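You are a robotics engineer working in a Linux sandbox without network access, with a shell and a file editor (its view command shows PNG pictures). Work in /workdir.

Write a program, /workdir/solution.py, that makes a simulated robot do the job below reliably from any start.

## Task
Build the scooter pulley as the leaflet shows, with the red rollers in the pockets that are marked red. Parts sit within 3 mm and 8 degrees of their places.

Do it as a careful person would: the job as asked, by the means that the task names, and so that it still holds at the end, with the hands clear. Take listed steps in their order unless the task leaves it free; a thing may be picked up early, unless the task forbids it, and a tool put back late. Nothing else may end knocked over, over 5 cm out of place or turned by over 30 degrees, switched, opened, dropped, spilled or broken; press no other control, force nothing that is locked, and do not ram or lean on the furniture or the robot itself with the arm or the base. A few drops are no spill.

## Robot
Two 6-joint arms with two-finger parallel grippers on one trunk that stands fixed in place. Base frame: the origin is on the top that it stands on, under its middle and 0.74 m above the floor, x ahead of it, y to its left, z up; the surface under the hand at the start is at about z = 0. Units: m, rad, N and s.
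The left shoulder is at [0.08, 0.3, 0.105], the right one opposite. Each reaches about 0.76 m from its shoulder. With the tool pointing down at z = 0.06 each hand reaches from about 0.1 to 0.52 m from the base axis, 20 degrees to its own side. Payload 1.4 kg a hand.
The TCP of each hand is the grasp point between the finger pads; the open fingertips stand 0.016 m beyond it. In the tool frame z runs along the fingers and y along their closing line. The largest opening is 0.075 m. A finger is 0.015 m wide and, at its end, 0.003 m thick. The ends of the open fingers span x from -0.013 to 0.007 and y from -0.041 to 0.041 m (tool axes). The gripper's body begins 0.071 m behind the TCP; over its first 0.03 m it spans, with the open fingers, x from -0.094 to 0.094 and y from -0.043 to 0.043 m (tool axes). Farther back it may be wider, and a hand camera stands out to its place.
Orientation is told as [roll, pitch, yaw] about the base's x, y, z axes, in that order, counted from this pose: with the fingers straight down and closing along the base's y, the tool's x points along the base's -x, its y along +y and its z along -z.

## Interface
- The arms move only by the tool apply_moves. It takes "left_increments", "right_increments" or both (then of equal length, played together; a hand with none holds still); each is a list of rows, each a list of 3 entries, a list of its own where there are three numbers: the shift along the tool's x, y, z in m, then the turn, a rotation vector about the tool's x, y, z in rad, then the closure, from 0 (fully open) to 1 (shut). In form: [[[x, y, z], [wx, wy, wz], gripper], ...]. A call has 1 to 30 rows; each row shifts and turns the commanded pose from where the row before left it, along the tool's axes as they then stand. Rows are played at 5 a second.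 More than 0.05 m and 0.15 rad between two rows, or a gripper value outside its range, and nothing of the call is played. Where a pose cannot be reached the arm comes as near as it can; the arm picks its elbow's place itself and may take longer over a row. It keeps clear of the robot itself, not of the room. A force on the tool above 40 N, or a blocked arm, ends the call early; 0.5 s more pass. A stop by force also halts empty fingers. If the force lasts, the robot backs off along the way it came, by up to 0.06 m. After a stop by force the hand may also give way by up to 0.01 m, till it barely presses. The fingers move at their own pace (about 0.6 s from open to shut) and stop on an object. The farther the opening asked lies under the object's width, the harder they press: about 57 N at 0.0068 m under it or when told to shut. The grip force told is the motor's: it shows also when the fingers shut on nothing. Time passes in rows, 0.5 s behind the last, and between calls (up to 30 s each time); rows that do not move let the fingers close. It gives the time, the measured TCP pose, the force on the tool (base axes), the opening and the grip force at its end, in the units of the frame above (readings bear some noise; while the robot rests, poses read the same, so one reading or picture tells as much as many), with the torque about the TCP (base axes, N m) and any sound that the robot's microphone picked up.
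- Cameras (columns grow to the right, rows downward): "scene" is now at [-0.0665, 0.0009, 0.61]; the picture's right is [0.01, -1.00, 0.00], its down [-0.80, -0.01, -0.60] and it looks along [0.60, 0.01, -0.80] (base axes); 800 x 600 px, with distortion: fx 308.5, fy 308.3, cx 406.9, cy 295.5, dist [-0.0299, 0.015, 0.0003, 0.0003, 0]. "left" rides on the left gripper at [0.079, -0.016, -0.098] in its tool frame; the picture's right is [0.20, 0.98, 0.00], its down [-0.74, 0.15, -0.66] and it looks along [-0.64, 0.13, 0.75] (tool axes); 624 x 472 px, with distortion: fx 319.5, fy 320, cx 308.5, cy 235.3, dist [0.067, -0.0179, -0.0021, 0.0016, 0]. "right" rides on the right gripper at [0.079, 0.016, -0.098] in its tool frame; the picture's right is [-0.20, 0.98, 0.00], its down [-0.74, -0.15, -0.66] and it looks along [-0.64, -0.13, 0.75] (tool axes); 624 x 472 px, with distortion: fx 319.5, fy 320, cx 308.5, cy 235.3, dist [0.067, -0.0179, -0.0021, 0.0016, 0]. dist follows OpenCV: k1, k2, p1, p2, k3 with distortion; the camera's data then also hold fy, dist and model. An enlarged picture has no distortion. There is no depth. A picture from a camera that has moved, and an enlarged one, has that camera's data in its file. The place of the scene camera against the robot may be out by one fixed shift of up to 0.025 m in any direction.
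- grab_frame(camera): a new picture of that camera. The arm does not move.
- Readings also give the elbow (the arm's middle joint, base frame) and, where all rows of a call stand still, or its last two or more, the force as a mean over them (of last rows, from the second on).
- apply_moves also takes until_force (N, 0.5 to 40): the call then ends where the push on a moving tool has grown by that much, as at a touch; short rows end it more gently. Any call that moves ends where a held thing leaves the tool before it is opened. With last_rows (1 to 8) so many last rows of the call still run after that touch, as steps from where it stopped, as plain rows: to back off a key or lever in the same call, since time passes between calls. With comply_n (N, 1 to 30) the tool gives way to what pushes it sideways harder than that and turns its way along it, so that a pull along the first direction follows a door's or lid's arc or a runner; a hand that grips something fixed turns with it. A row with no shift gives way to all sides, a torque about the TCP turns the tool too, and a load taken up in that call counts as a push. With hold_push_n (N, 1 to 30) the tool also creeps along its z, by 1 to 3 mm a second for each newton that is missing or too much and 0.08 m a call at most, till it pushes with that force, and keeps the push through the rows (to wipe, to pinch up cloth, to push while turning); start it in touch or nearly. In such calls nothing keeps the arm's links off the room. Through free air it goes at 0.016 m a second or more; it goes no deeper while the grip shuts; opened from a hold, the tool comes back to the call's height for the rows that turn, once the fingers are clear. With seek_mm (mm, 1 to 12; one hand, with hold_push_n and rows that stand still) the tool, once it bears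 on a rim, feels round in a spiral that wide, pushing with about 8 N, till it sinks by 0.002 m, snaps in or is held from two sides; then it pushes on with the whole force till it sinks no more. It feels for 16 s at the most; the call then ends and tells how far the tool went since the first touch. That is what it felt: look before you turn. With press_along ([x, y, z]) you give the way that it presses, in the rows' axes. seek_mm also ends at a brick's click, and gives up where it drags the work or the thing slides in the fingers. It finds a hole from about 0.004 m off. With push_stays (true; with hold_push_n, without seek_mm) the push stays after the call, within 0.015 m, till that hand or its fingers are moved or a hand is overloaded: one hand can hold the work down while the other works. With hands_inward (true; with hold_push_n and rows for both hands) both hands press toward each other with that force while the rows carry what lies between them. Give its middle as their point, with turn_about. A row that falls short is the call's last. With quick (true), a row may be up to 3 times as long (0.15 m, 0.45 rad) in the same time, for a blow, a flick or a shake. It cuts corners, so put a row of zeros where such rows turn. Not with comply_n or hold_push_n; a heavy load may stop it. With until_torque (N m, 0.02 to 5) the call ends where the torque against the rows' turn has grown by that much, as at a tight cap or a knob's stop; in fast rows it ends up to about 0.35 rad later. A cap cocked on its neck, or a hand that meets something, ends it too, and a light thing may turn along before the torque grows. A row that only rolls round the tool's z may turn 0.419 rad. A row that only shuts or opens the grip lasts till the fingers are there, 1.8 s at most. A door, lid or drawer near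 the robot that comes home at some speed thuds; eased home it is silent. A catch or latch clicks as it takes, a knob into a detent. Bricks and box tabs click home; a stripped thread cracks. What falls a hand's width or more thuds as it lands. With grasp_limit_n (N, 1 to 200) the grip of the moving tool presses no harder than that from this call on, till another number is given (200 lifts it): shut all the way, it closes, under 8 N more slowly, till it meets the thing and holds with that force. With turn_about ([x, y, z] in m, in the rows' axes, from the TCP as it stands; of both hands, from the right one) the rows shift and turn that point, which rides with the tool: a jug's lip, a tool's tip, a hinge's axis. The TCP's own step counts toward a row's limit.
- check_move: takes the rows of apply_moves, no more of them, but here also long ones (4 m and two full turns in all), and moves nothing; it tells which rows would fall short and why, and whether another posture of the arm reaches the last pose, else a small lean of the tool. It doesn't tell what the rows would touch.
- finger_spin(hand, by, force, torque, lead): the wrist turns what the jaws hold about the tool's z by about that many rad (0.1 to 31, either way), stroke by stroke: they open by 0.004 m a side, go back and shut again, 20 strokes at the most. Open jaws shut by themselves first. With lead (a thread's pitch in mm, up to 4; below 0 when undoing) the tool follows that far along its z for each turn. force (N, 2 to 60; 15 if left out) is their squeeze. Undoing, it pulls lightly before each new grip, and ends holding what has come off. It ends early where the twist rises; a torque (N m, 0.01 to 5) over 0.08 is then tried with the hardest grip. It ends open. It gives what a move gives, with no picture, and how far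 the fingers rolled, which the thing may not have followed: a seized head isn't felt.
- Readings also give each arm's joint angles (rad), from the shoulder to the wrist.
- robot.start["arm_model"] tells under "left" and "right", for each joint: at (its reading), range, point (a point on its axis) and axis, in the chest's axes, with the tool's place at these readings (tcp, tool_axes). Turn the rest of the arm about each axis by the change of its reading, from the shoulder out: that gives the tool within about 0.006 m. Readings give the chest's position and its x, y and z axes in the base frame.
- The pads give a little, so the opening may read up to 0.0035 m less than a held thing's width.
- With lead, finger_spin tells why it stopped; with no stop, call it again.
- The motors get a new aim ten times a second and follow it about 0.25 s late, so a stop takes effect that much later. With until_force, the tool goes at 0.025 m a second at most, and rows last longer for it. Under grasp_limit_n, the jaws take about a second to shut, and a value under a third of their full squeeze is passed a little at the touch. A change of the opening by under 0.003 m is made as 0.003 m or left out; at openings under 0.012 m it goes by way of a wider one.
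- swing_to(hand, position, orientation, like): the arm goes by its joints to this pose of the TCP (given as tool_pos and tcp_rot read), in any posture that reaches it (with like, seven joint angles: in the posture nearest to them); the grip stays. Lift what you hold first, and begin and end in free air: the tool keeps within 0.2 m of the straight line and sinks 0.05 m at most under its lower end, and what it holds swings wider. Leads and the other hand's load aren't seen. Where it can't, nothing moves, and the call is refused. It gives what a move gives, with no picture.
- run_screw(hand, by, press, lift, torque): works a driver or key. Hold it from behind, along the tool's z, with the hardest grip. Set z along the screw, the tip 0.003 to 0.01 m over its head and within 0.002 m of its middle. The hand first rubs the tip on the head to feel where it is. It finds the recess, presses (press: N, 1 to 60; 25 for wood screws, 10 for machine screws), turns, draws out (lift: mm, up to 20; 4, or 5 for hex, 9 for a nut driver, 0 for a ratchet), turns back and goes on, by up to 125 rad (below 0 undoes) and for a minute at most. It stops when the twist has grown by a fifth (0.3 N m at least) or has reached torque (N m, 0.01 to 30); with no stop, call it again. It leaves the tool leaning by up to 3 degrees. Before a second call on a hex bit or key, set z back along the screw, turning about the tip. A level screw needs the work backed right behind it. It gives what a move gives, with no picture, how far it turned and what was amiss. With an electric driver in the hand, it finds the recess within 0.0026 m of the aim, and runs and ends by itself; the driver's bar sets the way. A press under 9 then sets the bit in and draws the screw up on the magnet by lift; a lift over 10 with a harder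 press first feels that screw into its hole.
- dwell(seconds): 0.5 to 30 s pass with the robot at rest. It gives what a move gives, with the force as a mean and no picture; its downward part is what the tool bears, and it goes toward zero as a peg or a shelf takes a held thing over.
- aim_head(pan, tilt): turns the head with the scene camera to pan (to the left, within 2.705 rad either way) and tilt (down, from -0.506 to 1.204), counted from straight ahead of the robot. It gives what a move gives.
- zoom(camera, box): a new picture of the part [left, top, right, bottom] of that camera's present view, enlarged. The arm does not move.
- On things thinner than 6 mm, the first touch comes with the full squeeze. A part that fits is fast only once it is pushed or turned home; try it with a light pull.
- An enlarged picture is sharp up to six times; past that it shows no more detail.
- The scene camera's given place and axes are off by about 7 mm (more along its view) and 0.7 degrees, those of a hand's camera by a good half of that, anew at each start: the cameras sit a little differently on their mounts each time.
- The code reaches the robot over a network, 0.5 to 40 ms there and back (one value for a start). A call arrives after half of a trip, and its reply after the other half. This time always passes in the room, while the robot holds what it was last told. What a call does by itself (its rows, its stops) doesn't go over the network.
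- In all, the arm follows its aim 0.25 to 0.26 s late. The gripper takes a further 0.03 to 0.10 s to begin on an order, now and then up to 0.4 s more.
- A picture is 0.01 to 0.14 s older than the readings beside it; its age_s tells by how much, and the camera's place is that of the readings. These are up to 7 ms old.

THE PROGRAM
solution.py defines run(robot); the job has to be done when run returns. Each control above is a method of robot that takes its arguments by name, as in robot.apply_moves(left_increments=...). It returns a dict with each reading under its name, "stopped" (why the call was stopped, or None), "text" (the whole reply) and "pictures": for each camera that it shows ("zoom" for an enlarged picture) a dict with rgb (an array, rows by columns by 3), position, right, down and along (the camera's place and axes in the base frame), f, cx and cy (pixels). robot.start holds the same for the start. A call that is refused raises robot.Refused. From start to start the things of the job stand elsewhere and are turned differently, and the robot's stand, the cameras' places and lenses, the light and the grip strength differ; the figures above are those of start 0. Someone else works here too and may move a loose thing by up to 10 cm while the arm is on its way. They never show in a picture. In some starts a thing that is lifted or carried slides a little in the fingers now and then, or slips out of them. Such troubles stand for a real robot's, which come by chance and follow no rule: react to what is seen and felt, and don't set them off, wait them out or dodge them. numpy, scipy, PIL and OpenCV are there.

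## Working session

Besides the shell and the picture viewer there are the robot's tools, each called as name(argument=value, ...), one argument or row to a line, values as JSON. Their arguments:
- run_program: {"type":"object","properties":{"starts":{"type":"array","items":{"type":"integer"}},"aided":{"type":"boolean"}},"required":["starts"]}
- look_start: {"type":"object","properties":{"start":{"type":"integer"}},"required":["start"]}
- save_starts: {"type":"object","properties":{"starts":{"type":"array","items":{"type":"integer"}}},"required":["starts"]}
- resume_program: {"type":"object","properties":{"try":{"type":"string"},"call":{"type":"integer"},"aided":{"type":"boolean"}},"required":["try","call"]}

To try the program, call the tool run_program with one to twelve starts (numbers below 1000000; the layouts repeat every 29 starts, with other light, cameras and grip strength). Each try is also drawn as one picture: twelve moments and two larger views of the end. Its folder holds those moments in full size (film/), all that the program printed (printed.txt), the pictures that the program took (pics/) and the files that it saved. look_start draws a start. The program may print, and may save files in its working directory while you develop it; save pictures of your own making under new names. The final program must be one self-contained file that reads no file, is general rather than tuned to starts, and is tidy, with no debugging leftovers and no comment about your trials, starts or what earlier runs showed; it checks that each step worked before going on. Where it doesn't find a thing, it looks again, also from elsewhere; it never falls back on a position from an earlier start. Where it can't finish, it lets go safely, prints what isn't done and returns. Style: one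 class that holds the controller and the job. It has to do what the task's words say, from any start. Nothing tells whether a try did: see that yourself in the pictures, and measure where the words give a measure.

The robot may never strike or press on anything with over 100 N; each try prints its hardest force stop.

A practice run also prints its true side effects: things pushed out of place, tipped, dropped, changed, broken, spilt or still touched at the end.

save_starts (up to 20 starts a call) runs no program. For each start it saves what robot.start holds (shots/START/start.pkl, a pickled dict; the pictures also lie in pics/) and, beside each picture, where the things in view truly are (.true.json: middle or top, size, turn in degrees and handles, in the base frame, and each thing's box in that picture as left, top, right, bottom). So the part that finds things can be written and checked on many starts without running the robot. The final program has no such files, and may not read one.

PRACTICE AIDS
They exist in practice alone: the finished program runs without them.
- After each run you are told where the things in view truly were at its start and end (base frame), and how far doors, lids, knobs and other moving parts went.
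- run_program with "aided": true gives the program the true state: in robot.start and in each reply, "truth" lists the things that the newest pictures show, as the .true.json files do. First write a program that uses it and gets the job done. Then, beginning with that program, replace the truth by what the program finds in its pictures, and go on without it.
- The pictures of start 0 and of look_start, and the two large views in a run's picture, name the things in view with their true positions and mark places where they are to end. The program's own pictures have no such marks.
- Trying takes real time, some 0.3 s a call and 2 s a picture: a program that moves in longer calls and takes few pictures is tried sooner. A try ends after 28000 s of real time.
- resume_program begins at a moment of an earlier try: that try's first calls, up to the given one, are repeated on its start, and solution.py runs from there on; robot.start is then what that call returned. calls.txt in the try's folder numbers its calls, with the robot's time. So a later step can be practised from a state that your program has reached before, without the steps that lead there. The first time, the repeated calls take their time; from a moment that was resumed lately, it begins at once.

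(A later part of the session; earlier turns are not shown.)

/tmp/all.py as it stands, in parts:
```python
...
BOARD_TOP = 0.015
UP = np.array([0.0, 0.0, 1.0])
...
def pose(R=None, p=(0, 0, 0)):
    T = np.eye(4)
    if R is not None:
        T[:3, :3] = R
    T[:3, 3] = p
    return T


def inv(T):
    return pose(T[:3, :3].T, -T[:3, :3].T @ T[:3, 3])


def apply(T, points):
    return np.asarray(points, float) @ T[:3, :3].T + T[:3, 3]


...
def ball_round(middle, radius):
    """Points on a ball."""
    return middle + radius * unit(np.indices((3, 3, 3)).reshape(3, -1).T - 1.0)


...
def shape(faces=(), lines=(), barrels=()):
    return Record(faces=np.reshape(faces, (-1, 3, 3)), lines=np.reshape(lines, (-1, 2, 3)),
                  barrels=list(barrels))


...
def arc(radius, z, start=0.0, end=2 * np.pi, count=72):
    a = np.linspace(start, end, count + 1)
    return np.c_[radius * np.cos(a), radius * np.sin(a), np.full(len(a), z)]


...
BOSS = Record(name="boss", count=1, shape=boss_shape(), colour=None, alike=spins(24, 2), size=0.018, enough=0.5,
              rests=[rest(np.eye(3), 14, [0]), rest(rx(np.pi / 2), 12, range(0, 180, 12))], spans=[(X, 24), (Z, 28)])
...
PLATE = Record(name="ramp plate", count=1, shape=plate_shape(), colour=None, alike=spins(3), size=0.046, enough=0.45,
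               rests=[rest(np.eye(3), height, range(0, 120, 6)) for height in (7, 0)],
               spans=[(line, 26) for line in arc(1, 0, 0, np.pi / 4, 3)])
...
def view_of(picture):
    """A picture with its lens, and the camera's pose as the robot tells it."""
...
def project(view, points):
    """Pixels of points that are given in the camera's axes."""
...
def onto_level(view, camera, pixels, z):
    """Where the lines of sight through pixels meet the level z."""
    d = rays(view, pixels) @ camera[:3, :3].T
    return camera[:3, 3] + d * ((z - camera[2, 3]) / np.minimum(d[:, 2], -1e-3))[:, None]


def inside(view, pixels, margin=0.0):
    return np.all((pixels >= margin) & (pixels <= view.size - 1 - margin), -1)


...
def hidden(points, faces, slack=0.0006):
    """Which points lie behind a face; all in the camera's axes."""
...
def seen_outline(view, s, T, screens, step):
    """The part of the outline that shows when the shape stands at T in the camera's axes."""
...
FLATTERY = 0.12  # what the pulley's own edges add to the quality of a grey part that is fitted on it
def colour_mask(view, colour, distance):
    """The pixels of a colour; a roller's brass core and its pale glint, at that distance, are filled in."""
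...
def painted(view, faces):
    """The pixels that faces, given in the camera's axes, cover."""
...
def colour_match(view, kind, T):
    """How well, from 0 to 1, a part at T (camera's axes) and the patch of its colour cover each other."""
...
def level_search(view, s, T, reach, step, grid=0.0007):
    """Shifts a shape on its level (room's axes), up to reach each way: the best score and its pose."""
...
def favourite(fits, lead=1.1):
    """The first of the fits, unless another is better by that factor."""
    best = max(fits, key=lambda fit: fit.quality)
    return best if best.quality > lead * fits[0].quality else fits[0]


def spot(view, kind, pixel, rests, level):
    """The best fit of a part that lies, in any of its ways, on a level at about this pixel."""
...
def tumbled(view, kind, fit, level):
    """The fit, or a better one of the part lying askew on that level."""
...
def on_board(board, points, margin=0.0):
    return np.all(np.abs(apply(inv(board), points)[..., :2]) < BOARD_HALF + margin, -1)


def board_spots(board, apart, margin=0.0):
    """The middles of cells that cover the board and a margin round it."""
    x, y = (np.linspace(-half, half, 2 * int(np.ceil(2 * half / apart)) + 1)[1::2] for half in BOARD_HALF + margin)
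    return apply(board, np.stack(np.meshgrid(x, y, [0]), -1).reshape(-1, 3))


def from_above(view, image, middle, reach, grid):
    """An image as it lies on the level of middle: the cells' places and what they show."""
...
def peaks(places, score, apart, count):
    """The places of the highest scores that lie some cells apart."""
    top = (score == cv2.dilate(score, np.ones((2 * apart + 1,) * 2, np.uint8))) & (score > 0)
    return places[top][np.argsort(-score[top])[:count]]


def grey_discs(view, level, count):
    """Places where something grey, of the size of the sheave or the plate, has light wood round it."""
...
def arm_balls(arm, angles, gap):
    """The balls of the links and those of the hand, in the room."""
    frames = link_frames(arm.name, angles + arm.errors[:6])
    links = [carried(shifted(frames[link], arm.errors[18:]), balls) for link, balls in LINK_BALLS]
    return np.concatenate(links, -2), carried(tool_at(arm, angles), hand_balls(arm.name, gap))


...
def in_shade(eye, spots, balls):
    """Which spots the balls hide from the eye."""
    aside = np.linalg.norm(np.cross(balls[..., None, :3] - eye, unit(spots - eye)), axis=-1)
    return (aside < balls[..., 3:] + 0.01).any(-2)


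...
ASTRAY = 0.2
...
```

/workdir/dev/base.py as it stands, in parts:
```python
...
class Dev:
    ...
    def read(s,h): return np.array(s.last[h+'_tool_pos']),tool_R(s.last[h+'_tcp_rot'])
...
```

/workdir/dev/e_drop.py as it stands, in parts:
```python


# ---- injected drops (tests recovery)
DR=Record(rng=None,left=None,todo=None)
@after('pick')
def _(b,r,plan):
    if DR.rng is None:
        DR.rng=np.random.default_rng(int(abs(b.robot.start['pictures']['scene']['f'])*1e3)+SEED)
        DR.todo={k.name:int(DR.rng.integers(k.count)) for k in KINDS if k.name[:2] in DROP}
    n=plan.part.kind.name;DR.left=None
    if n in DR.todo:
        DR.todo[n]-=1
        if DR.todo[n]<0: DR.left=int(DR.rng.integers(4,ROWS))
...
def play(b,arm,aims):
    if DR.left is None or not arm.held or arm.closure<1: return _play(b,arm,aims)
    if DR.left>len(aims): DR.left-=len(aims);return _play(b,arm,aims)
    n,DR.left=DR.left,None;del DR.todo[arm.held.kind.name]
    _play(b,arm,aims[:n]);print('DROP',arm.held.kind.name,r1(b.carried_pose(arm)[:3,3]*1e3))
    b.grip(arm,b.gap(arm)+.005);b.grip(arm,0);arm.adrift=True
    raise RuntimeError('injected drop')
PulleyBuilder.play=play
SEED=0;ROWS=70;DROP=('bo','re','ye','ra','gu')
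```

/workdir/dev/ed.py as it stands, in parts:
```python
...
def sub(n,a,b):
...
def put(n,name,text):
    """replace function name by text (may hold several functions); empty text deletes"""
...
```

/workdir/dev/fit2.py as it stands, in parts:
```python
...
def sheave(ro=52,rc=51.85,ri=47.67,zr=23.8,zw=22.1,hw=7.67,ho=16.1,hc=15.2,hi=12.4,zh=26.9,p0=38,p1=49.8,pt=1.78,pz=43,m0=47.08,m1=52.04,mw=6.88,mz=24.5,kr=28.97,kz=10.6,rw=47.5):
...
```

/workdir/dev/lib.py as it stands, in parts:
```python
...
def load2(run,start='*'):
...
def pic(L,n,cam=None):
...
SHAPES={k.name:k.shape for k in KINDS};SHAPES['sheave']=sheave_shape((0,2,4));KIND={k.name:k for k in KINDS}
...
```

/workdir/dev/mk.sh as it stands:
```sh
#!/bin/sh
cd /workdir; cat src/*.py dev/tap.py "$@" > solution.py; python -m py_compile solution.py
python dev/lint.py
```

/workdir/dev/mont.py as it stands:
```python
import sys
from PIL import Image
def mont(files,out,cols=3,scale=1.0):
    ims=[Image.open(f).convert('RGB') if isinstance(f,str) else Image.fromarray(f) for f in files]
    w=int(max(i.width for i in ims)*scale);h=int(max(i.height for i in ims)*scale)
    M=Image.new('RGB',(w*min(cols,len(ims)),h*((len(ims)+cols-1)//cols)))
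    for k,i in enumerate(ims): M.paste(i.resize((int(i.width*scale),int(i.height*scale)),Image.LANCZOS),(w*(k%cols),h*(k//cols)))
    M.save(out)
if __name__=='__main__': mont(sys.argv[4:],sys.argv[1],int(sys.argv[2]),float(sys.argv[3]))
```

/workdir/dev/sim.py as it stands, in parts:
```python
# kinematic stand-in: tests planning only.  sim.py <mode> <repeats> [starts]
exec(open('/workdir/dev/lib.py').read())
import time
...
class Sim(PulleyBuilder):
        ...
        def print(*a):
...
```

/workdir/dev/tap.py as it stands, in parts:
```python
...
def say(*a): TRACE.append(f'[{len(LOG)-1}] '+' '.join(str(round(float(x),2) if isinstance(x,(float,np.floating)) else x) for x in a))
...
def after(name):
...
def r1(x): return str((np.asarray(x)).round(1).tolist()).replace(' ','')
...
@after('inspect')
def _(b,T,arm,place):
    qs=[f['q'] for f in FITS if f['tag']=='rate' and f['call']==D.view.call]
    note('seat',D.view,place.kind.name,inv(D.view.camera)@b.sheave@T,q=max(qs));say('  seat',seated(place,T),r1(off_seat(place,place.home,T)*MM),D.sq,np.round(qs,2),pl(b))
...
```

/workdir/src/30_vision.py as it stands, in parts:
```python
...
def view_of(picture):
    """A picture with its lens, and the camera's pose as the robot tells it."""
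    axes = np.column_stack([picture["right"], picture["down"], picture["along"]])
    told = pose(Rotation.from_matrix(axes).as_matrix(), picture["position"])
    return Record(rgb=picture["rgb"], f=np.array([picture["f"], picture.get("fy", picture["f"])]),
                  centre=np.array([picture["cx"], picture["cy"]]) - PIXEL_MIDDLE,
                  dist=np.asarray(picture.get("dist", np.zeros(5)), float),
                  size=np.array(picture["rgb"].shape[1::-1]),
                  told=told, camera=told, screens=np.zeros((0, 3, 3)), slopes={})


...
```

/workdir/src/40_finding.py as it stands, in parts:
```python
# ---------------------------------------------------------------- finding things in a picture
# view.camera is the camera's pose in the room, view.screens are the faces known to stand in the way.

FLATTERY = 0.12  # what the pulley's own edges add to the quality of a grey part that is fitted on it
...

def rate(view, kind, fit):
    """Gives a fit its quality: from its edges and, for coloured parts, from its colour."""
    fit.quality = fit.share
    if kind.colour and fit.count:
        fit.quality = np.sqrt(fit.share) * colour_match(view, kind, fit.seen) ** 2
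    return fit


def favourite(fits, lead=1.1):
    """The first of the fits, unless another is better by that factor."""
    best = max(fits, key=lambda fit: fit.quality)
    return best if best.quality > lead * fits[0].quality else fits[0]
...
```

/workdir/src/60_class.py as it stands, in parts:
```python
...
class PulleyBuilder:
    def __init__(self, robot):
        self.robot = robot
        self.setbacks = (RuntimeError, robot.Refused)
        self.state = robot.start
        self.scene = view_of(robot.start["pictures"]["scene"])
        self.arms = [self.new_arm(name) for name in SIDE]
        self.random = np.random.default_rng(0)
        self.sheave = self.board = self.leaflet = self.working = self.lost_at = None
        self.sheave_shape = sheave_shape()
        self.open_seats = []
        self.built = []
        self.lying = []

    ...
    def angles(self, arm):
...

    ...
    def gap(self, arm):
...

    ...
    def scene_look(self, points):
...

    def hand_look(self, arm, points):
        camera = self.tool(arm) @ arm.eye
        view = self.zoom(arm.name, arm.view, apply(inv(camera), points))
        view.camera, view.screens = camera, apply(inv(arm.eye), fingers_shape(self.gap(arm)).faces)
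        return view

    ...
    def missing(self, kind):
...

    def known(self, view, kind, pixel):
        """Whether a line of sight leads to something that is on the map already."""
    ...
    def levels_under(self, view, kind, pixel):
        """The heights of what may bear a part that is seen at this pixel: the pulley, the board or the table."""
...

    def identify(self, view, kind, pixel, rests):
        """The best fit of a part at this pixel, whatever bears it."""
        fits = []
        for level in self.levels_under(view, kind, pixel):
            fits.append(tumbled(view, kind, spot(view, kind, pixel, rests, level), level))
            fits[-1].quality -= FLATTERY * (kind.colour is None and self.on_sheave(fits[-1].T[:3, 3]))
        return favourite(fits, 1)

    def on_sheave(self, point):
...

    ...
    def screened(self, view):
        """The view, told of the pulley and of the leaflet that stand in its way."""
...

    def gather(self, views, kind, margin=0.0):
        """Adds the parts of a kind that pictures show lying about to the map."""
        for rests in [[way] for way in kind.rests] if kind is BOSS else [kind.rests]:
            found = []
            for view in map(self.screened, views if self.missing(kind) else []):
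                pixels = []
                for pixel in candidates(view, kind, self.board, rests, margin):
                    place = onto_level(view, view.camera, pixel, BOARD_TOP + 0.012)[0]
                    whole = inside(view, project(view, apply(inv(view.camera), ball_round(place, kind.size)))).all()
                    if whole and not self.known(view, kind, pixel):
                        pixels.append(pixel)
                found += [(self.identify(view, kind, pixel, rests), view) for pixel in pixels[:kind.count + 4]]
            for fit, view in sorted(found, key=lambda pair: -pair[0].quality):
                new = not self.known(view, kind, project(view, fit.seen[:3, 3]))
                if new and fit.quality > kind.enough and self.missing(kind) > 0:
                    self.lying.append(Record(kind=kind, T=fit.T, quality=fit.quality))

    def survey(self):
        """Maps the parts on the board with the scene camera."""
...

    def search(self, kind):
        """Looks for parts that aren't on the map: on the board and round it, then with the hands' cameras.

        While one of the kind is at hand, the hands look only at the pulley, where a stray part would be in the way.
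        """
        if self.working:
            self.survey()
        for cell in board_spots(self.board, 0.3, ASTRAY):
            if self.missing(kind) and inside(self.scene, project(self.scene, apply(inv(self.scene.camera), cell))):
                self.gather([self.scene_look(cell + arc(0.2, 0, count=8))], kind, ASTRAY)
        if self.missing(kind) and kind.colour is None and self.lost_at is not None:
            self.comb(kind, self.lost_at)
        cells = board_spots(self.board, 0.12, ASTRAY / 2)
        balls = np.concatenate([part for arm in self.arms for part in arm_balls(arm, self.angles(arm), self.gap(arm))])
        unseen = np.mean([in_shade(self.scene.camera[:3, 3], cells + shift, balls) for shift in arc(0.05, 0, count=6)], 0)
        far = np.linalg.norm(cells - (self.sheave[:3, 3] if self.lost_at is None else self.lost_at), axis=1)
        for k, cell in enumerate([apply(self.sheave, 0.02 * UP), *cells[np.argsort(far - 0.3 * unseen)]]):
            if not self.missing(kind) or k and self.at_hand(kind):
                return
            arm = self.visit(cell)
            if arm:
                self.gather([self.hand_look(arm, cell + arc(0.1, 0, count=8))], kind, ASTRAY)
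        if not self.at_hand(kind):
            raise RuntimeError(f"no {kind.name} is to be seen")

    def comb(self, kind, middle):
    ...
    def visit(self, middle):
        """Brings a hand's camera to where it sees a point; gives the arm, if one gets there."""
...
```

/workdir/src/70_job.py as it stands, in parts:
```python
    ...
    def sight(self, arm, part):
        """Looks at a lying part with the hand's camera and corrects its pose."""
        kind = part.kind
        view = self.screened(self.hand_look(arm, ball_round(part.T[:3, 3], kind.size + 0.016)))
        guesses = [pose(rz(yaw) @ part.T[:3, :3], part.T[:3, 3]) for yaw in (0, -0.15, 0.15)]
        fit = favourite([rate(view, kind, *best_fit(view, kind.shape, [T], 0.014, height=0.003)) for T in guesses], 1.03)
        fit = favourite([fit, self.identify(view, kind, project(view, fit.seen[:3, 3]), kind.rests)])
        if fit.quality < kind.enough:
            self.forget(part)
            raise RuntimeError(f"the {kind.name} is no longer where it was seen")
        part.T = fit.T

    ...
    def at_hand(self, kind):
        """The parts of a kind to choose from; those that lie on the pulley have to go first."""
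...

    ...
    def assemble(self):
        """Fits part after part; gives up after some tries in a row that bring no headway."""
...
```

```bash
cd /workdir && sed -i 's/^def _(b,T,arm,place):/def _(b,T,arm,place,*a):/' dev/tap.py && cat >> dev/tap.py <<'E'
def where(b,p): return f'{p.kind.name[:3]}{getattr(p,"quality",0):.2f}'+r1((inv(b.sheave)@p.T)[:3,3]*1e3)+f'/{np.degrees(np.arccos(np.clip(p.T[2,2],-1,1))):.0f}'
@after('search')
def _(b,r,kind): say('search',*[where(b,p) for p in b.at_hand(kind)])
@after('sight')
def _(b,r,arm,part): say('sight',where(b,part))
E
cut -c1-200 runs/020_start0/trace.txt; cut -c1-200 runs/020_start2/trace.txt;  cut -c1-200 runs/020_start4/trace.txt | head -20
```

```text
[9] survey ram0.71 red0.74 red0.63 red0.63 yel0.76 yel0.75 yel0.74 gui0.73 gui0.66 gui0.65 bos0.70
[40] == picked boss left  cost 0.4 gap 22.9 at [-5.8,0.0,19.0] t 90.3
[41] DROP boss [-56.1,-54.9,37.9]
[43] Setback: injected drop
[54] survey ram0.71 red0.73 red0.64 red0.63 yel0.76 yel0.75 yel0.74 gui0.71 gui0.66 gui0.65 bos0.62
[86] Setback: the boss is no longer where it was seen
[91] survey ram0.71 red0.74 red0.60 red0.59 yel0.76 yel0.74 yel0.73 gui0.71 gui0.67 gui0.64 bos0.62
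[99] Setback: the boss is no longer where it was seen
[104] survey ram0.71 red0.62 red0.59 red0.58 yel0.77 yel0.75 yel0.74 gui0.73 gui0.68 gui0.66 bos0.68
[109] Setback: the boss is out of reach
[115] survey ram0.71 red0.74 red0.62 red0.61 yel0.77 yel0.74 yel0.73 gui0.73 gui0.67 gui0.67 bos0.62
[123] Setback: the boss is no longer where it was seen
[128] survey ram0.70 red0.74 red0.61 red0.60 yel0.76 yel0.75 yel0.74 gui0.73 gui0.71 gui0.65 bos0.60
[136] Setback: the boss is no longer where it was seen
[142] survey ram0.71 red0.63 red0.62 red0.58 yel0.76 yel0.76 yel0.74 gui0.72 gui0.68 gui0.64 bos0.62
[150] Setback: the boss is no longer where it was seen
[150] Stopped: the boss is no longer where it was seen
[150] Not done: boss, red roller, yellow roller, ramp plate, guide shoe
[9] survey ram0.72 red0.83 red0.62 red0.59 yel0.81 yel0.80 yel0.80 gui0.76 gui0.68 gui0.64 bos0.74
[40] == picked boss left  cost 0.38 gap 22.9 at [-5.3,0.0,19.5] t 83.2
[43]   miss [-3.8,3.4,59.8,0.2,0.1,0.0] q 0.76 0.76 held [-2.0,-0.0,-4.1,-0.3,0.1,-0.1] SLID 
[45] DROP boss [1.7,0.5,56.9]
[47] Setback: injected drop
[52] Setback: the boss is not at its seat
[60] survey ram0.72 red0.85 red0.66 red0.59 yel0.81 yel0.80 yel0.79 gui0.76 gui0.68 gui0.65 bos0.73
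[65] Setback: the boss is no longer where it was seen
[71] survey ram0.72 red0.85 red0.67 red0.59 yel0.81 yel0.80 yel0.79 gui0.76 gui0.68 gui0.65 bos0.74
[76] Setback: the boss is no longer where it was seen
[82] survey ram0.72 red0.83 red0.60 red0.59 yel0.81 yel0.81 yel0.78 gui0.76 gui0.68 gui0.65 bos0.53
[110] Setback: the boss is no longer where it was seen
[116] survey ram0.72 red0.85 red0.61 red0.60 yel0.81 yel0.81 yel0.78 gui0.76 gui0.69 gui0.63 bos0.73
[121] Setback: the boss is no longer where it was seen
[127] survey ram0.72 red0.85 red0.72 red0.61 yel0.81 yel0.81 yel0.80 gui0.76 gui0.66 gui0.64 bos0.73
[132] Setback: the boss is no longer where it was seen
[132] Stopped: the boss is no longer where it was seen
[132] Not done: boss, red roller, yellow roller, ramp plate, guide shoe
[10] survey ram0.71 red0.79 red0.78 red0.77 yel0.78 yel0.78 yel0.76 gui0.70 gui0.67 gui0.63 bos0.70
[40] == picked boss left  cost 0.4 gap 22.7 at [-4.2,0.0,16.6] t 79.9
[41] DROP boss [120.1,57.3,28.2]
[43] Setback: injected drop
[47]   miss [0.5,2.0,45.4,2.8,-3.3,3.2] q 0.79 0.79 held [-1.2,0.1,11.5,-0.8,4.8,-0.0] SLID 
[50]   miss [0.0,1.4,42.7,0.5,-0.9,-0.1] q 0.8 0.72 held [-0.4,0.1,10.6,-1.5,5.6,-0.1] SLID 
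[52]   miss [1.3,1.7,44.2,1.3,-0.8,-0.1] q 0.81 0.73 held [1.2,-0.2,8.8,-1.1,7.1,-0.0] SLID 
[54]   miss [-3.0,-3.3,40.1,-4.2,5.0,0.3] q 0.8 0.77 held [-3.3,0.2,13.2,-0.5,0.6,-0.0] SLID 
[58]   miss [1.1,1.4,45.1,3.3,-1.4,-0.1] q 0.79 0.8 held [-1.1,-0.4,11.1,0.6,3.9,0.1] SLID 
[60]   miss [1.1,2.4,46.0,0.8,-2.8,0.1] q 0.8 0.74 held [1.0,-0.3,8.9,-0.8,6.6,-0.0] SLID 
[63]   miss [-2.1,-3.7,40.2,-4.6,4.9,-0.1] q 0.8 0.78 held [-3.5,0.3,13.2,-0.5,-0.2,0.0] SLID 
[65]   miss [0.6,1.8,45.4,2.4,-3.3,-0.0] q 0.79 0.78 held [-0.8,0.0,10.6,-1.2,4.0,-0.1] SLID 
[67]   miss [1.2,2.0,45.8,2.3,-2.2,0.2] q 0.8 0.71 held [2.0,-0.5,7.6,-1.3,7.3,-0.0] SLID 
[72]   miss [-1.9,-1.9,42.3,-4.2,3.6,0.1] q 0.8 0.68 held [-1.6,0.1,10.8,-1.3,1.4,-0.1] SLID 
[74]   miss [1.2,1.6,45.8,3.2,-1.9,-0.2] q 0.8 0.72 held [1.3,-0.8,7.7,-0.5,4.8,0.0] SLID 
[77]   miss [-3.7,-4.8,40.5,-8.7,7.7,0.3] q 0.79 0.73 held [-4.9,0.4,12.6,-0.9,-6.8,-0.1] SLID 
[82]   miss [0.5,0.8,43.2,1.8,-2.0,0.1] q 0.77 0.75 held [-2.3,-0.1,10.0,-1.3,-3.8,-0.2] SLID 
[84]   miss [1.9,2.1,33.6,-1.3,2.3,-0.5] q 0.77 0.78 held [-4.4,-0.1,11.4,-0.1,-8.5,-0.0] SLID 
[84]   lower True [1.9,2.1,33.6,-1.3,2.3,-0.5] [0.3, -0.9, 4.6]
[89] Traceback (most recent call last):
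```

```bash
cd /workdir && cat > dev/zooms.py <<'E'
# zooms.py run start n n n ... : montage of pictures with the best rated fit drawn
exec(open('/workdir/dev/lib.py').read())
L,F=load2(*sys.argv[1:3]);ims=[]
ns=list(map(int,sys.argv[3:]))
if not ns: print([(n,e['kw']['camera'][0]) for n,e in enumerate(L) if e['name']=='zoom'].__repr__().replace(' ','').replace("'",''));sys.exit()
for n in ns:
    v=pic(L,n);im=v.rgb.copy();fs=[f for f in F if f['call']==n and f['tag']=='rate']
    if fs:
        f=max(fs,key=lambda f:f['q']);p,a=seen_outline(v,SHAPES[f['name']],f['seen'],None,.001)
        for u,w in np.round(project(v,apply(f['seen'],p))).astype(int): cv2.circle(im,(u,w),1,(0,255,0),-1)
    im=cv2.resize(im,(468,354),interpolation=cv2.INTER_AREA);cv2.putText(im,f"{n} {f['q']:.2f}" if fs else str(n),(4,16),0,.55,(255,255,255),2);ims.append(im)
mont(ims,'/tmp/m.png',3)
E
python dev/zooms.py 20 0; python dev/zooms.py 20 2
```

```text
[(1,s),(7,s),(8,s),(9,s),(13,l),(17,l),(21,l),(25,l),(29,l),(33,l),(37,l),(52,s),(53,s),(54,s),(58,r),(62,r),(66,r),(70,r),(74,r),(78,r),(82,r),(86,r),(89,s),(90,s),(91,s),(95,r),(99,r),(102,s),(103,s),(104,s),(109,r),(113,s),(114,s),(115,s),(119,r),(123,r),(126,s),(127,s),(128,s),(132,r),(136,r),(140,s),(141,s),(142,s),(146,r),(150,r)]
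[(1,s),(7,s),(8,s),(9,s),(12,l),(16,l),(20,l),(24,l),(28,l),(32,l),(36,l),(43,l),(52,l),(58,s),(59,s),(60,s),(65,l),(69,s),(70,s),(71,s),(76,l),(80,s),(81,s),(82,s),(86,r),(90,r),(94,r),(98,r),(102,r),(106,r),(110,r),(114,s),(115,s),(116,s),(121,l),(125,s),(126,s),(127,s),(132,l)]
```

```bash
cd /workdir && python dev/zooms.py 20 0 53 86 99 109 123 136 && cp /tmp/m.png /tmp/m0.png && python dev/zooms.py 20 2 52 58 59 60 65 110
```

```text
(no output)
```

View /tmp/m0.png

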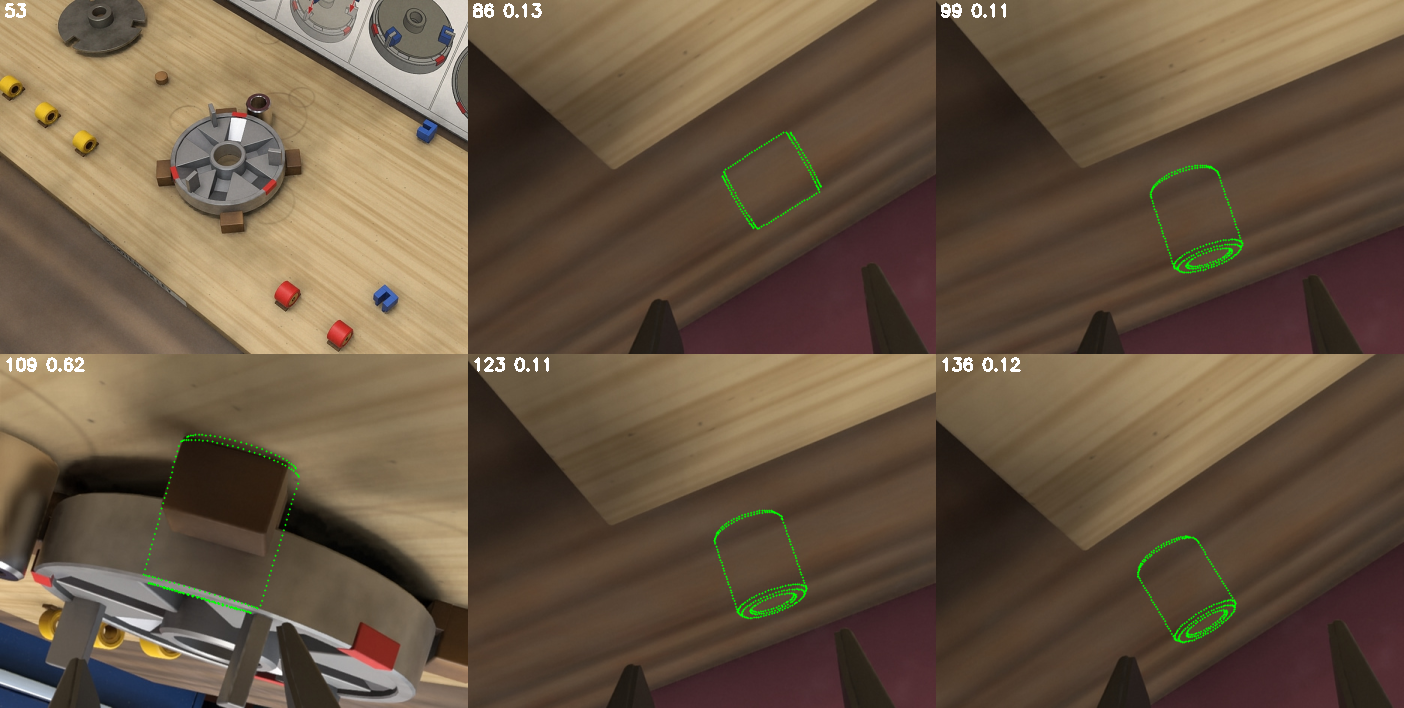

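View /tmp/m.png

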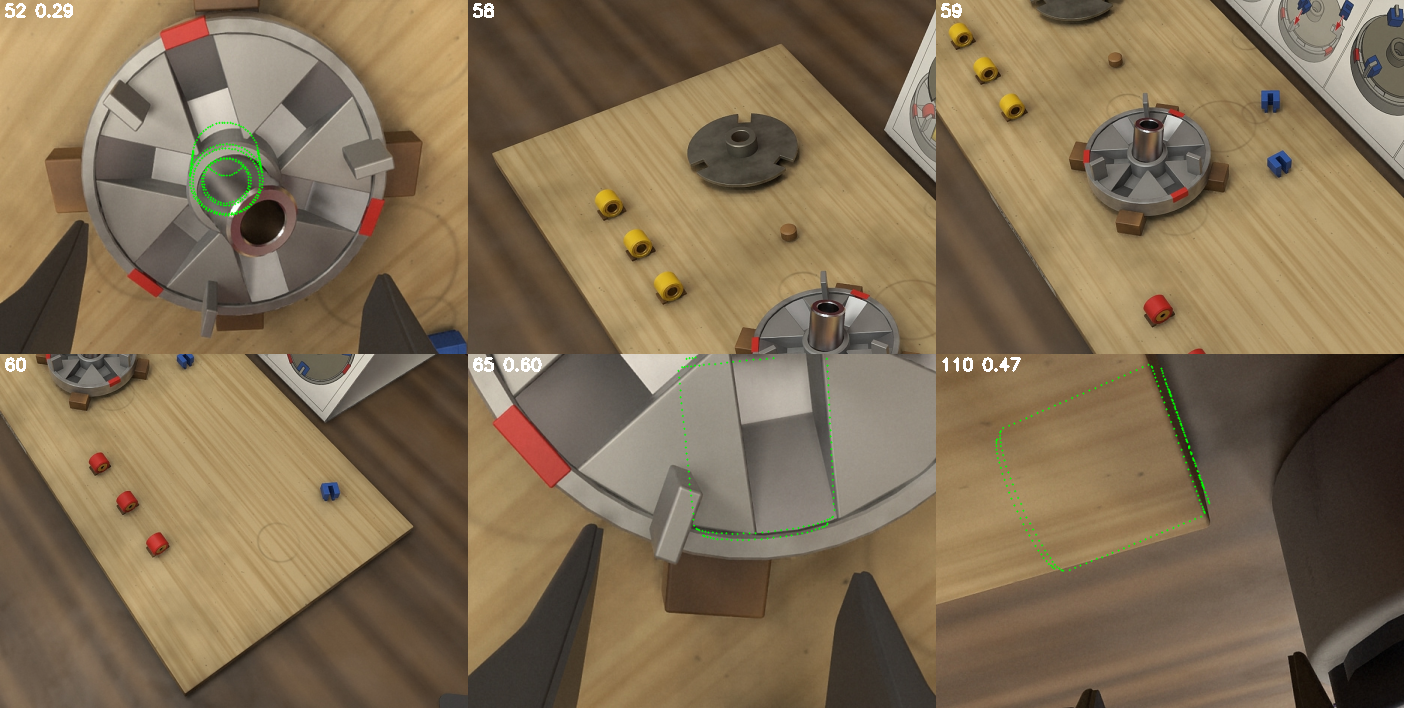

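```bash
cd /workdir && cat > /tmp/df.py <<'E'
exec(open('/workdir/dev/lib.py').read())
ims=[]
for run,s,a,b in ((20,0,8,53),(20,2,8,59),(19,13,None,None)):
    L,F=load2(run,s)
    if a is None:
        z=[n for n,e in enumerate(L) if e['name']=='zoom' and e['kw']['camera']=='scene'];a,b=z[1],z[4]
    A,B=pic(L,a),pic(L,b);k=308/A.f[0];print(k,L[a]['kw'],L[b]['kw'])
    f=lambda v:np.log(cv2.GaussianBlur(cv2.resize(v.rgb,None,fx=k,fy=k,interpolation=cv2.INTER_AREA).astype(np.float32),(0,0),.7)+25)
    d=f(B)-f(A);d-=np.dstack([cv2.medianBlur((d[...,c]*100+128).clip(0,255).astype(np.uint8),61) for c in range(3)])/100-1.28
    m=np.abs(d).max(-1);print(np.percentile(m,[50,90,99]))
    ims+=[cv2.resize(B.rgb,(400,300),interpolation=cv2.INTER_AREA),cv2.resize(np.dstack([(m*500).clip(0,255).astype(np.uint8)]*3),(400,300),interpolation=cv2.INTER_NEAREST)]
mont(ims[::2]+ims[1::2],'/tmp/m.png',3)
E
python /tmp/df.py
```

```text
0.23057343913759545 {'camera': 'scene', 'box': [286, 234, 469, 372]} {'camera': 'scene', 'box': [286, 234, 469, 372]}
[0.0081 0.0161 0.1694]
0.19383259911894274 {'camera': 'scene', 'box': [269, 194, 471, 346]} {'camera': 'scene', 'box': [269, 194, 471, 346]}
[0.0054 0.0147 0.2759]
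0.17012814847547503 {'camera': 'scene', 'box': [259, 154, 397, 258]} {'camera': 'scene', 'box': [259, 154, 397, 258]}
[0.0059 0.0099 0.0435]
```

View /tmp/m.png

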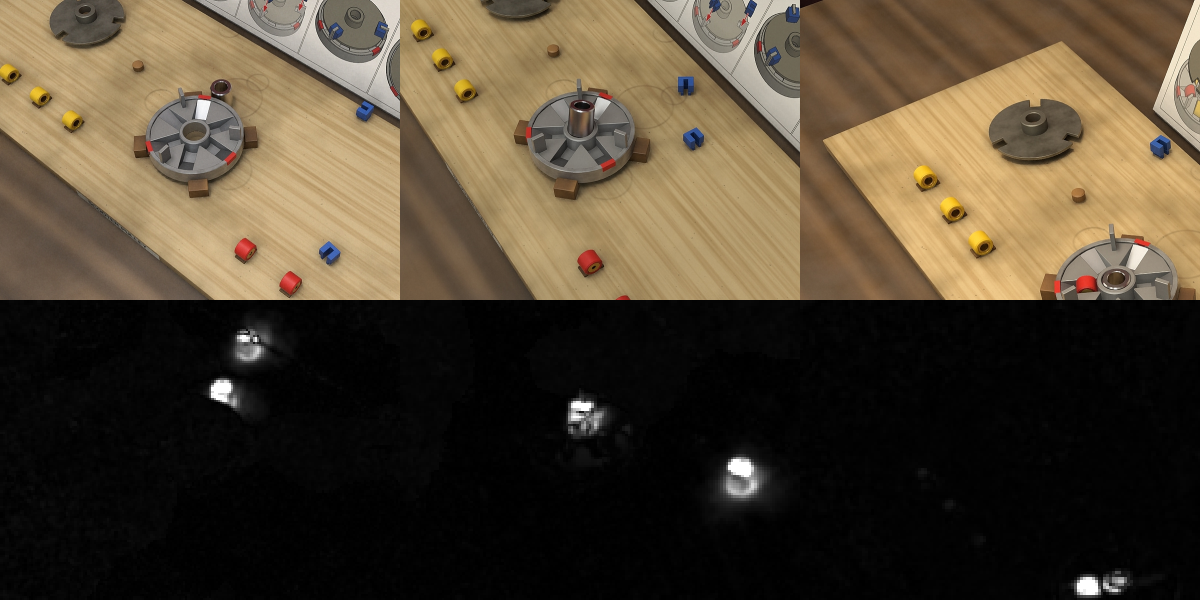

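```bash
cd /workdir && cp -r src bak/src_020 && PYTHONPATH=dev python - <<'E'
from ed import *
sub(30,'screens=np.zeros((0, 3, 3)), slopes={})','screens=np.zeros((0, 3, 3)), slopes={}, changes=None)')
sub(40,'''# view.camera is the camera's pose in the room, view.screens are the faces known to stand in the way.
''','''# view.camera is the camera's pose in the room, view.screens are the faces known to stand in the way,
# view.changes is a mask, where there is one, of what is new in the scene.
''')
put(40,'rate','''
def rate(view, kind, fit):
    """Gives a fit its quality: from its edges, and from its colour or else from how much of it is new in the scene."""
    fit.quality = fit.share
    if kind.colour and fit.count:
        fit.quality = np.sqrt(fit.share) * colour_match(view, kind, fit.seen) ** 2
    elif view.changes:
        body = painted(view.changes, apply(fit.seen, kind.shape.faces))
        fit.quality *= min(1.4 * (body * view.changes.mask).sum() / max(body.sum(), 1), 1)
    return fit
''')
put(40,'candidates','''
def changed_pixels(before, now):
    """Where two pictures from one spot differ."""
    gain = cv2.GaussianBlur(np.log((now.rgb + np.float32(25)) / (before.rgb + np.float32(25))), (0, 0), 0.7)
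    mask = (np.abs(gain - np.median(gain, (0, 1))).max(-1) > 0.13).astype(np.float32)
    return cv2.morphologyEx(mask, cv2.MORPH_CLOSE, np.ones((3, 3)))


def patches(view, size, count):
    """Places at which the view's mask has a patch of about this radius."""
    grid = 0.002
    places, mask, shown = from_above(view, view.mask, np.array([0.3, 0, BOARD_TOP + 0.015]), 0.7, grid)
    inner, outer = (cv2.GaussianBlur(mask, (0, 0), share * size / grid) for share in (0.55, 1.1))
    return peaks(places, (inner - outer - 0.1) * shown, int(size / grid), count)


def candidates(view, kind, board, margin):
    """Pixels at which such a part may lie on the board or within a margin round it."""
    into = inv(view.camera)
    if kind is PLATE:
        places = grey_discs(view, BOARD_TOP + 0.008, 3)
    elif kind is BOSS:
        cells = board_spots(board, 0.06, margin) + kind.rests[0].height * UP
        cells = cells[inside(view, project(view, apply(into, cells)))]
        found = [level_search(view, kind.shape, pose(None, cell), 0.042, 0.003, 0.0012) for cell in cells]
        places = np.reshape([T[:3, 3] for _, T in sorted(found, key=lambda f: -f[0])], (-1, 3))
    else:
        distance = apply(into, onto_level(view, view.camera, view.size / 2, BOARD_TOP))[0, 2]
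        mask = cv2.morphologyEx(colour_mask(view, kind.colour, distance), cv2.MORPH_CLOSE, np.ones((5, 5), np.uint8))
        stats = cv2.connectedComponentsWithStats(mask)[2]
        places = onto_level(view, view.camera, stats[:, :2] + (stats[:, 2:4] - 1) / 2, BOARD_TOP + 0.008)
        area = stats[:, 4] * (apply(into, places)[:, 2] / view.f[0] / kind.size) ** 2
        places = places[(area > 0.5) & (area < 5)]
    places = apply(into, places[on_board(board, places, margin)])
    return project(view, places[~hidden(places, view.screens, 0.05)])
''')
put(60,'identify','''
    def identify(self, view, kind, pixel, askew=True):
        """The best fit of a part at this pixel, whatever bears it; lying any way, or else only as it should."""
        fits = []
        for level in self.levels_under(view, kind, pixel):
            fit = spot(view, kind, pixel, kind.rests if askew else kind.rests[:1], level)
            fits.append(tumbled(view, kind, fit, level) if askew else fit)
            if self.on_sheave(fits[-1].T[:3, 3]) and not (kind.colour or view.changes):
                fits[-1].quality -= FLATTERY
        return favourite(fits, 1)
''')
put(60,'gather','''
    def gather(self, views, kind, margin=0.0):
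        """Adds the parts of a kind that pictures show to the map; a boss only if it stands, as any block looks like one that lies."""
        found = []
        for view in map(self.screened, views if self.missing(kind) else []):
            pixels = []
            for pixel in candidates(view, kind, self.board, margin):
                place = onto_level(view, view.camera, pixel, BOARD_TOP + 0.012)[0]
                whole = inside(view, project(view, apply(inv(view.camera), ball_round(place, kind.size)))).all()
                if whole and not self.known(view, kind, pixel):
                    pixels.append(pixel)
            found += [(self.identify(view, kind, pixel, kind is not BOSS), view) for pixel in pixels[:kind.count + 4]]
        for fit, view in sorted(found, key=lambda pair: -pair[0].quality):
            new = not self.known(view, kind, project(view, fit.seen[:3, 3]))
            if new and fit.quality > kind.enough and self.missing(kind) > 0:
                self.lying.append(Record(kind=kind, T=fit.T, quality=fit.quality))
''')
put(60,'search','''
    def search(self, kind):
        """Looks for parts that aren't on the map: on the board and round it, then with the hands' cameras.

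        While one of the kind is at hand, the hands look only at the pulley, where a stray part would be in the way.
        """
        if self.working:
            self.survey()
        if self.missing(kind) and not kind.colour:
            self.trace(kind)
        for cell in board_spots(self.board, 0.3, ASTRAY) if kind.colour else []:
            if self.missing(kind) and inside(self.scene, project(self.scene, apply(inv(self.scene.camera), cell))):
                self.gather([self.scene_look(cell + arc(0.2, 0, count=8))], kind, ASTRAY)
        cells, arms = board_spots(self.board, 0.12, ASTRAY / 2), self.both_arms()
        unseen = np.mean([in_shade(self.scene.camera[:3, 3], cells + shift, arms) for shift in arc(0.05, 0, count=6)], 0)
        far = np.linalg.norm(cells - (self.sheave[:3, 3] if self.lost_at is None else self.lost_at), axis=1)
        for k, cell in enumerate([apply(self.sheave, 0.02 * UP), *cells[np.argsort(far - 0.3 * unseen)]]):
            if not self.missing(kind) or k and self.at_hand(kind):
                return
            arm = self.visit(cell)
            if arm:
                self.gather([self.hand_look(arm, cell + arc(0.1, 0, count=8))], kind, ASTRAY)
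        if not self.at_hand(kind):
            raise RuntimeError(f"no {kind.name} is to be seen")
''')
put(60,'comb','''
    def trace(self, kind):
        """Looks for a grey part, which no colour gives away, wherever the scene has changed since the job began."""
        now, fits = self.overview(), []
        now.mask = changed_pixels(self.outset, now)
        places = patches(now, kind.size, 50)
        shaded = in_shade(now.camera[:3, 3], places, np.r_[now.arms, self.outset.arms])
        for place in places[on_board(self.board, places, ASTRAY) & ~shaded][:4]:
            view = self.screened(self.scene_look(ball_round(place, kind.size + 0.03)))
            view.changes = now
            fits.append(self.identify(view, kind, project(view, apply(inv(view.camera), place))))
        if fits and favourite(fits, 1).quality > 0.9 * kind.enough:
            self.lying.append(Record(kind=kind, T=favourite(fits, 1).T, quality=favourite(fits, 1).quality))
''')
sub(60,'''    def hand_look(self, arm, points):''','''    def overview(self):
        """The scene camera's whole picture, with the balls of the arms that stand in it."""
        view = view_of(self.robot.grab_frame(camera="scene")["pictures"]["scene"])
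        view.camera, view.arms = self.scene.camera, self.both_arms()
        return view

    def both_arms(self):
        return np.concatenate([balls for arm in self.arms for balls in arm_balls(arm, self.angles(arm), self.gap(arm))])

    def hand_look(self, arm, points):''')
sub(60,'self.working = self.lost_at = None','self.outset = self.working = self.lost_at = None')
sub(70,'''            self.survey()
            self.assemble()''','''            self.survey()
            self.outset = self.overview()
            self.assemble()''')
sub(70,'project(view, fit.seen[:3, 3]), kind.rests)])','project(view, fit.seen[:3, 3]))])')
E
sed -i "s/^SEED=0;ROWS=70/SEED=0;ROWS=70/" dev/e_drop.py; sed -i "s/b.grip(arm,b.gap(arm)+.005);b.grip(arm,0);arm.adrift=True/b.grip(arm,b.gap(arm)+.005);b.move(arm,[(raised(arm.name,b.angles(arm),.012),.012,None)]);b.grip(arm,0);arm.adrift=True/" dev/e_drop.py; sh dev/mk.sh dev/e_drop.py
```

```text
(no output)
```

run_program(
  starts=[0,2,4,7],
  aided=true,
)

```text
start 0: the program ran to its end; ended at 1027 s after 559 calls; force stops 0; side effects: none; picture: runs/021_start0/film.png
truly, at the start (base frame, m): red roller middle [0.206, 0.031, 0.024], turned -40.0 degrees; yellow roller middle [0.365, 0.224, 0.024], turned -40.0 degrees; red roller middle [0.171, -0.011, 0.024], turned -40.0 degrees; yellow roller middle [0.4, 0.267, 0.024], turned -40.0 degrees; red roller middle [0.136, -0.053, 0.024], turned -40.0 degrees; yellow roller middle [0.435, 0.309, 0.024], turned -40.0 degrees; pulley boss middle [0.476, 0.033, 0.029], turned 7.0 degrees; ramp plate middle [0.528, 0.232, 0.03], turned -130.0 degrees; guide shoe middle [0.201, -0.049, 0.023], turned 131.0 degrees; guide shoe middle [0.375, -0.1,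 0.023], turned 52.0 degrees; guide shoe middle [0.222, -0.165, 0.023], turned 139.0 degrees; pulley sheave middle [0.336, 0.086, 0.037], turned -130.0 degrees; pulley board middle [0.351, 0.073, 0.015], turned -130.0 degrees; leaflet middle [0.548, -0.089, 0.133], turned -130.0 degrees
truly, at the end (base frame, m): yellow roller middle [0.352, 0.105, 0.034], turned -128.0 degrees; yellow roller middle [0.31, 0.089, 0.034], turned 171.0 degrees; yellow roller middle [0.345, 0.062, 0.034], turned -70.0 degrees; pulley boss middle [0.336, 0.086, 0.029], turned 3.0 degrees; ramp plate middle [0.336, 0.086, 0.051], turned -128.0 degrees; guide shoe middle [0.304, 0.111, 0.049], turned 142.0 degrees; guide shoe middle [0.374, 0.101, 0.049], turned 21.0 degrees; guide shoe middle [0.33, 0.046, 0.049], turned -98.0 degrees
[42] DROP boss [-57.4,-52.3,38.1]
[45] Setback: injected drop
[110] DROP red roller [-14.1,-23.3,37.7]
[113] Setback: injected drop
[151] Setback: the red roller is no longer where it was seen
[290] DROP yellow roller [-60.2,-59.7,19.9]
[293] Setback: injected drop
[383] DROP ramp plate [2.9,0.7,51.5]
[386] Setback: injected drop
[496] DROP guide shoe [-32.5,20.7,62.0]
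[499] Setback: injected drop
[556] The pulley is built.

start 2: the program ran to its end; ended at 489 s after 240 calls; force stops 0; side effects: none; picture: runs/021_start2/film.png
truly, at the start (base frame, m): red roller middle [0.281, 0.131, 0.024], turned -50.0 degrees; yellow roller middle [0.472, 0.293, 0.024], turned -50.0 degrees; red roller middle [0.239, 0.096, 0.024], turned -50.0 degrees; yellow roller middle [0.514, 0.329, 0.024], turned -50.0 degrees; red roller middle [0.197, 0.06, 0.024], turned -50.0 degrees; yellow roller middle [0.556, 0.364, 0.024], turned -50.0 degrees; pulley boss middle [0.386, 0.008, 0.029], turned -102.0 degrees; ramp plate middle [0.633, 0.272, 0.03], turned -140.0 degrees; guide shoe middle [0.432, 0.055, 0.023], turned -140.0 degrees; guide shoe middle [0.504, 0.069, 0.023], turned -173.0 degrees; guide shoe middle [0.274, -0.108, 0.023], turned -169.0 degrees; pulley sheave middle [0.419, 0.162, 0.037], turned -140.0 degrees; pulley board middle [0.432, 0.147, 0.015], turned -140.0 degrees; leaflet middle [0.596, -0.047, 0.133], turned -140.0 degrees
truly, at the end (base frame, m): red roller middle [0.443, 0.154, 0.034], turned -20.0 degrees; yellow roller middle [0.472, 0.293, 0.024], turned -50.0 degrees; red roller middle [0.438, 0.088, 0.022], turned 97.0 degrees; yellow roller middle [0.514, 0.329, 0.024], turned -50.0 degrees; red roller middle [0.414, 0.187, 0.034], turned 99.0 degrees; yellow roller middle [0.556, 0.364, 0.024], turned -50.0 degrees; pulley boss middle [0.418, 0.162, 0.029], turned -147.0 degrees; ramp plate middle [0.633, 0.272, 0.03], turned -140.0 degrees; guide shoe middle [0.432, 0.055, 0.023], turned -140.0 degrees; guide shoe middle [0.504, 0.069, 0.023], turned -173.0 degrees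; guide shoe middle [0.274, -0.108, 0.023], turned -169.0 degrees
[45] DROP boss [1.7,0.9,56.8]
[48] Setback: injected drop
[53] Setback: the boss is not at its seat
[128] DROP red roller [-13.8,-8.3,48.6]
[131] Setback: injected drop
[170] Setback: the red roller is no longer where it was seen
[181] Setback: the red roller is no longer where it was seen
[192] Setback: the red roller is no longer where it was seen
[203] Setback: the red roller is no longer where it was seen
[214] Setback: the red roller is no longer where it was seen
[225] Setback: the red roller is no longer where it was seen
[237] Setback: the red roller is no longer where it was seen
[237] Stopped: the red roller is no longer where it was seen
[237] Not done: yellow roller, red roller, yellow roller, yellow roller, ramp plate, guide shoe, guide shoe, g

start 4: the program ran to its end; ended at 866 s after 510 calls; force stops 0; side effects: none; picture: runs/021_start4/film.png
truly, at the start (base frame, m): red roller middle [0.252, 0.12, 0.024], turned -1.0 degrees; yellow roller middle [0.257, 0.37, 0.024], turned -1.0 degrees; red roller middle [0.251, 0.065, 0.024], turned -1.0 degrees; yellow roller middle [0.259, 0.425, 0.024], turned -1.0 degrees; red roller middle [0.25, 0.01, 0.024], turned -1.0 degrees; yellow roller middle [0.26, 0.48, 0.024], turned -1.0 degrees; pulley boss middle [0.41, 0.401, 0.029], turned -145.0 degrees; ramp plate middle [0.38, 0.478, 0.03], turned -91.0 degrees; guide shoe middle [0.418, 0.093, 0.023], turned -96.0 degrees; guide shoe middle [0.471, 0.204, 0.023], turned -92.0 degrees; guide shoe middle [0.404, 0.015, 0.023], turned 122.0 degrees; pulley sheave middle [0.32, 0.244, 0.037], turned -91.0 degrees; pulley board middle [0.34, 0.243, 0.015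], turned -91.0 degrees
truly, at the end (base frame, m): yellow roller middle [0.341, 0.23, 0.034], turned -34.0 degrees; yellow roller middle [0.321, 0.269, 0.034], turned 86.0 degrees; pulley boss middle [0.32, 0.244, 0.029], turned -159.0 degrees; ramp plate middle [0.319, 0.244, 0.051], turned -94.0 degrees; guide shoe middle [0.337, 0.208, 0.049], turned -64.0 degrees; guide shoe middle [0.342, 0.278, 0.049], turned 56.0 degrees; guide shoe middle [0.279, 0.247, 0.049], turned 177.0 degrees
[42] DROP boss [123.9,58.7,29.3]
[45] Setback: injected drop
[85] DROP red roller [-96.1,-130.9,17.8]
[88] Setback: injected drop
[206] DROP yellow roller [53.9,101.3,21.6]
[209] Setback: injected drop
[246] DROP ramp plate [50.3,106.8,23.0]
[249] Setback: injected drop
[381] Setback: the guide shoe does not go into its seat
[424] DROP guide shoe [59.4,-60.4,18.4]
[427] Setback: injected drop
[506] The pulley is built.

start 7: the program ran to its end; ended at 891 s after 501 calls; force stops 0; side effects: none; picture: runs/021_start7/film.png
truly, at the start (base frame, m): red roller middle [0.262, 0.093, 0.024], turned -43.0 degrees; yellow roller middle [0.434, 0.274, 0.024], turned -43.0 degrees; red roller middle [0.225, 0.053, 0.024], turned -43.0 degrees; yellow roller middle [0.472, 0.315, 0.024], turned -43.0 degrees; red roller middle [0.187, 0.013, 0.024], turned -43.0 degrees; yellow roller middle [0.509, 0.355, 0.024], turned -43.0 degrees; pulley boss middle [0.313, 0.041, 0.029], turned 162.0 degrees; ramp plate middle [0.597, 0.272, 0.03], turned -133.0 degrees; guide shoe middle [0.563, 0.101, 0.023], turned -84.0 degrees; guide shoe middle [0.358, -0.088, 0.023], turned -43.0 degrees; guide shoe middle [0.276, -0.139, 0.023], turned 39.0 degrees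; pulley sheave middle [0.396, 0.139, 0.037], turned -133.0 degrees; pulley board middle [0.41, 0.125, 0.015], turned -133.0 degrees; leaflet middle [0.595, -0.05, 0.133], turned -133.0 degrees
truly, at the end (base frame, m): yellow roller middle [0.371, 0.144, 0.034], turned 168.0 degrees; yellow roller middle [0.404, 0.115, 0.034], turned 110.0 degrees; yellow roller middle [0.413, 0.159, 0.034], turned 48.0 degrees; pulley boss middle [0.396, 0.139, 0.029], turned 161.0 degrees; ramp plate middle [0.395, 0.139, 0.051], turned -131.0 degrees; guide shoe middle [0.365, 0.166, 0.049], turned 139.0 degrees; guide shoe middle [0.434, 0.153, 0.049], turned 18.0 degrees; guide shoe middle [0.388, 0.1, 0.049], turned -101.0 degrees
[47] DROP boss [-0.1,1.1,42.4]
[50] Setback: injected drop
[68] Setback: the red roller is no longer where it was seen
[110] DROP red roller [-13.8,21.4,45.2]
[113] Setback: injected drop
[215] DROP yellow roller [28.0,-45.1,44.4]
[218] Setback: injected drop
[300] DROP ramp plate [2.1,-0.0,57.6]
[303] Setback: injected drop
[370] DROP guide shoe [-4.8,-96.0,18.4]
[373] Setback: injected drop
[498] The pulley is built.
```

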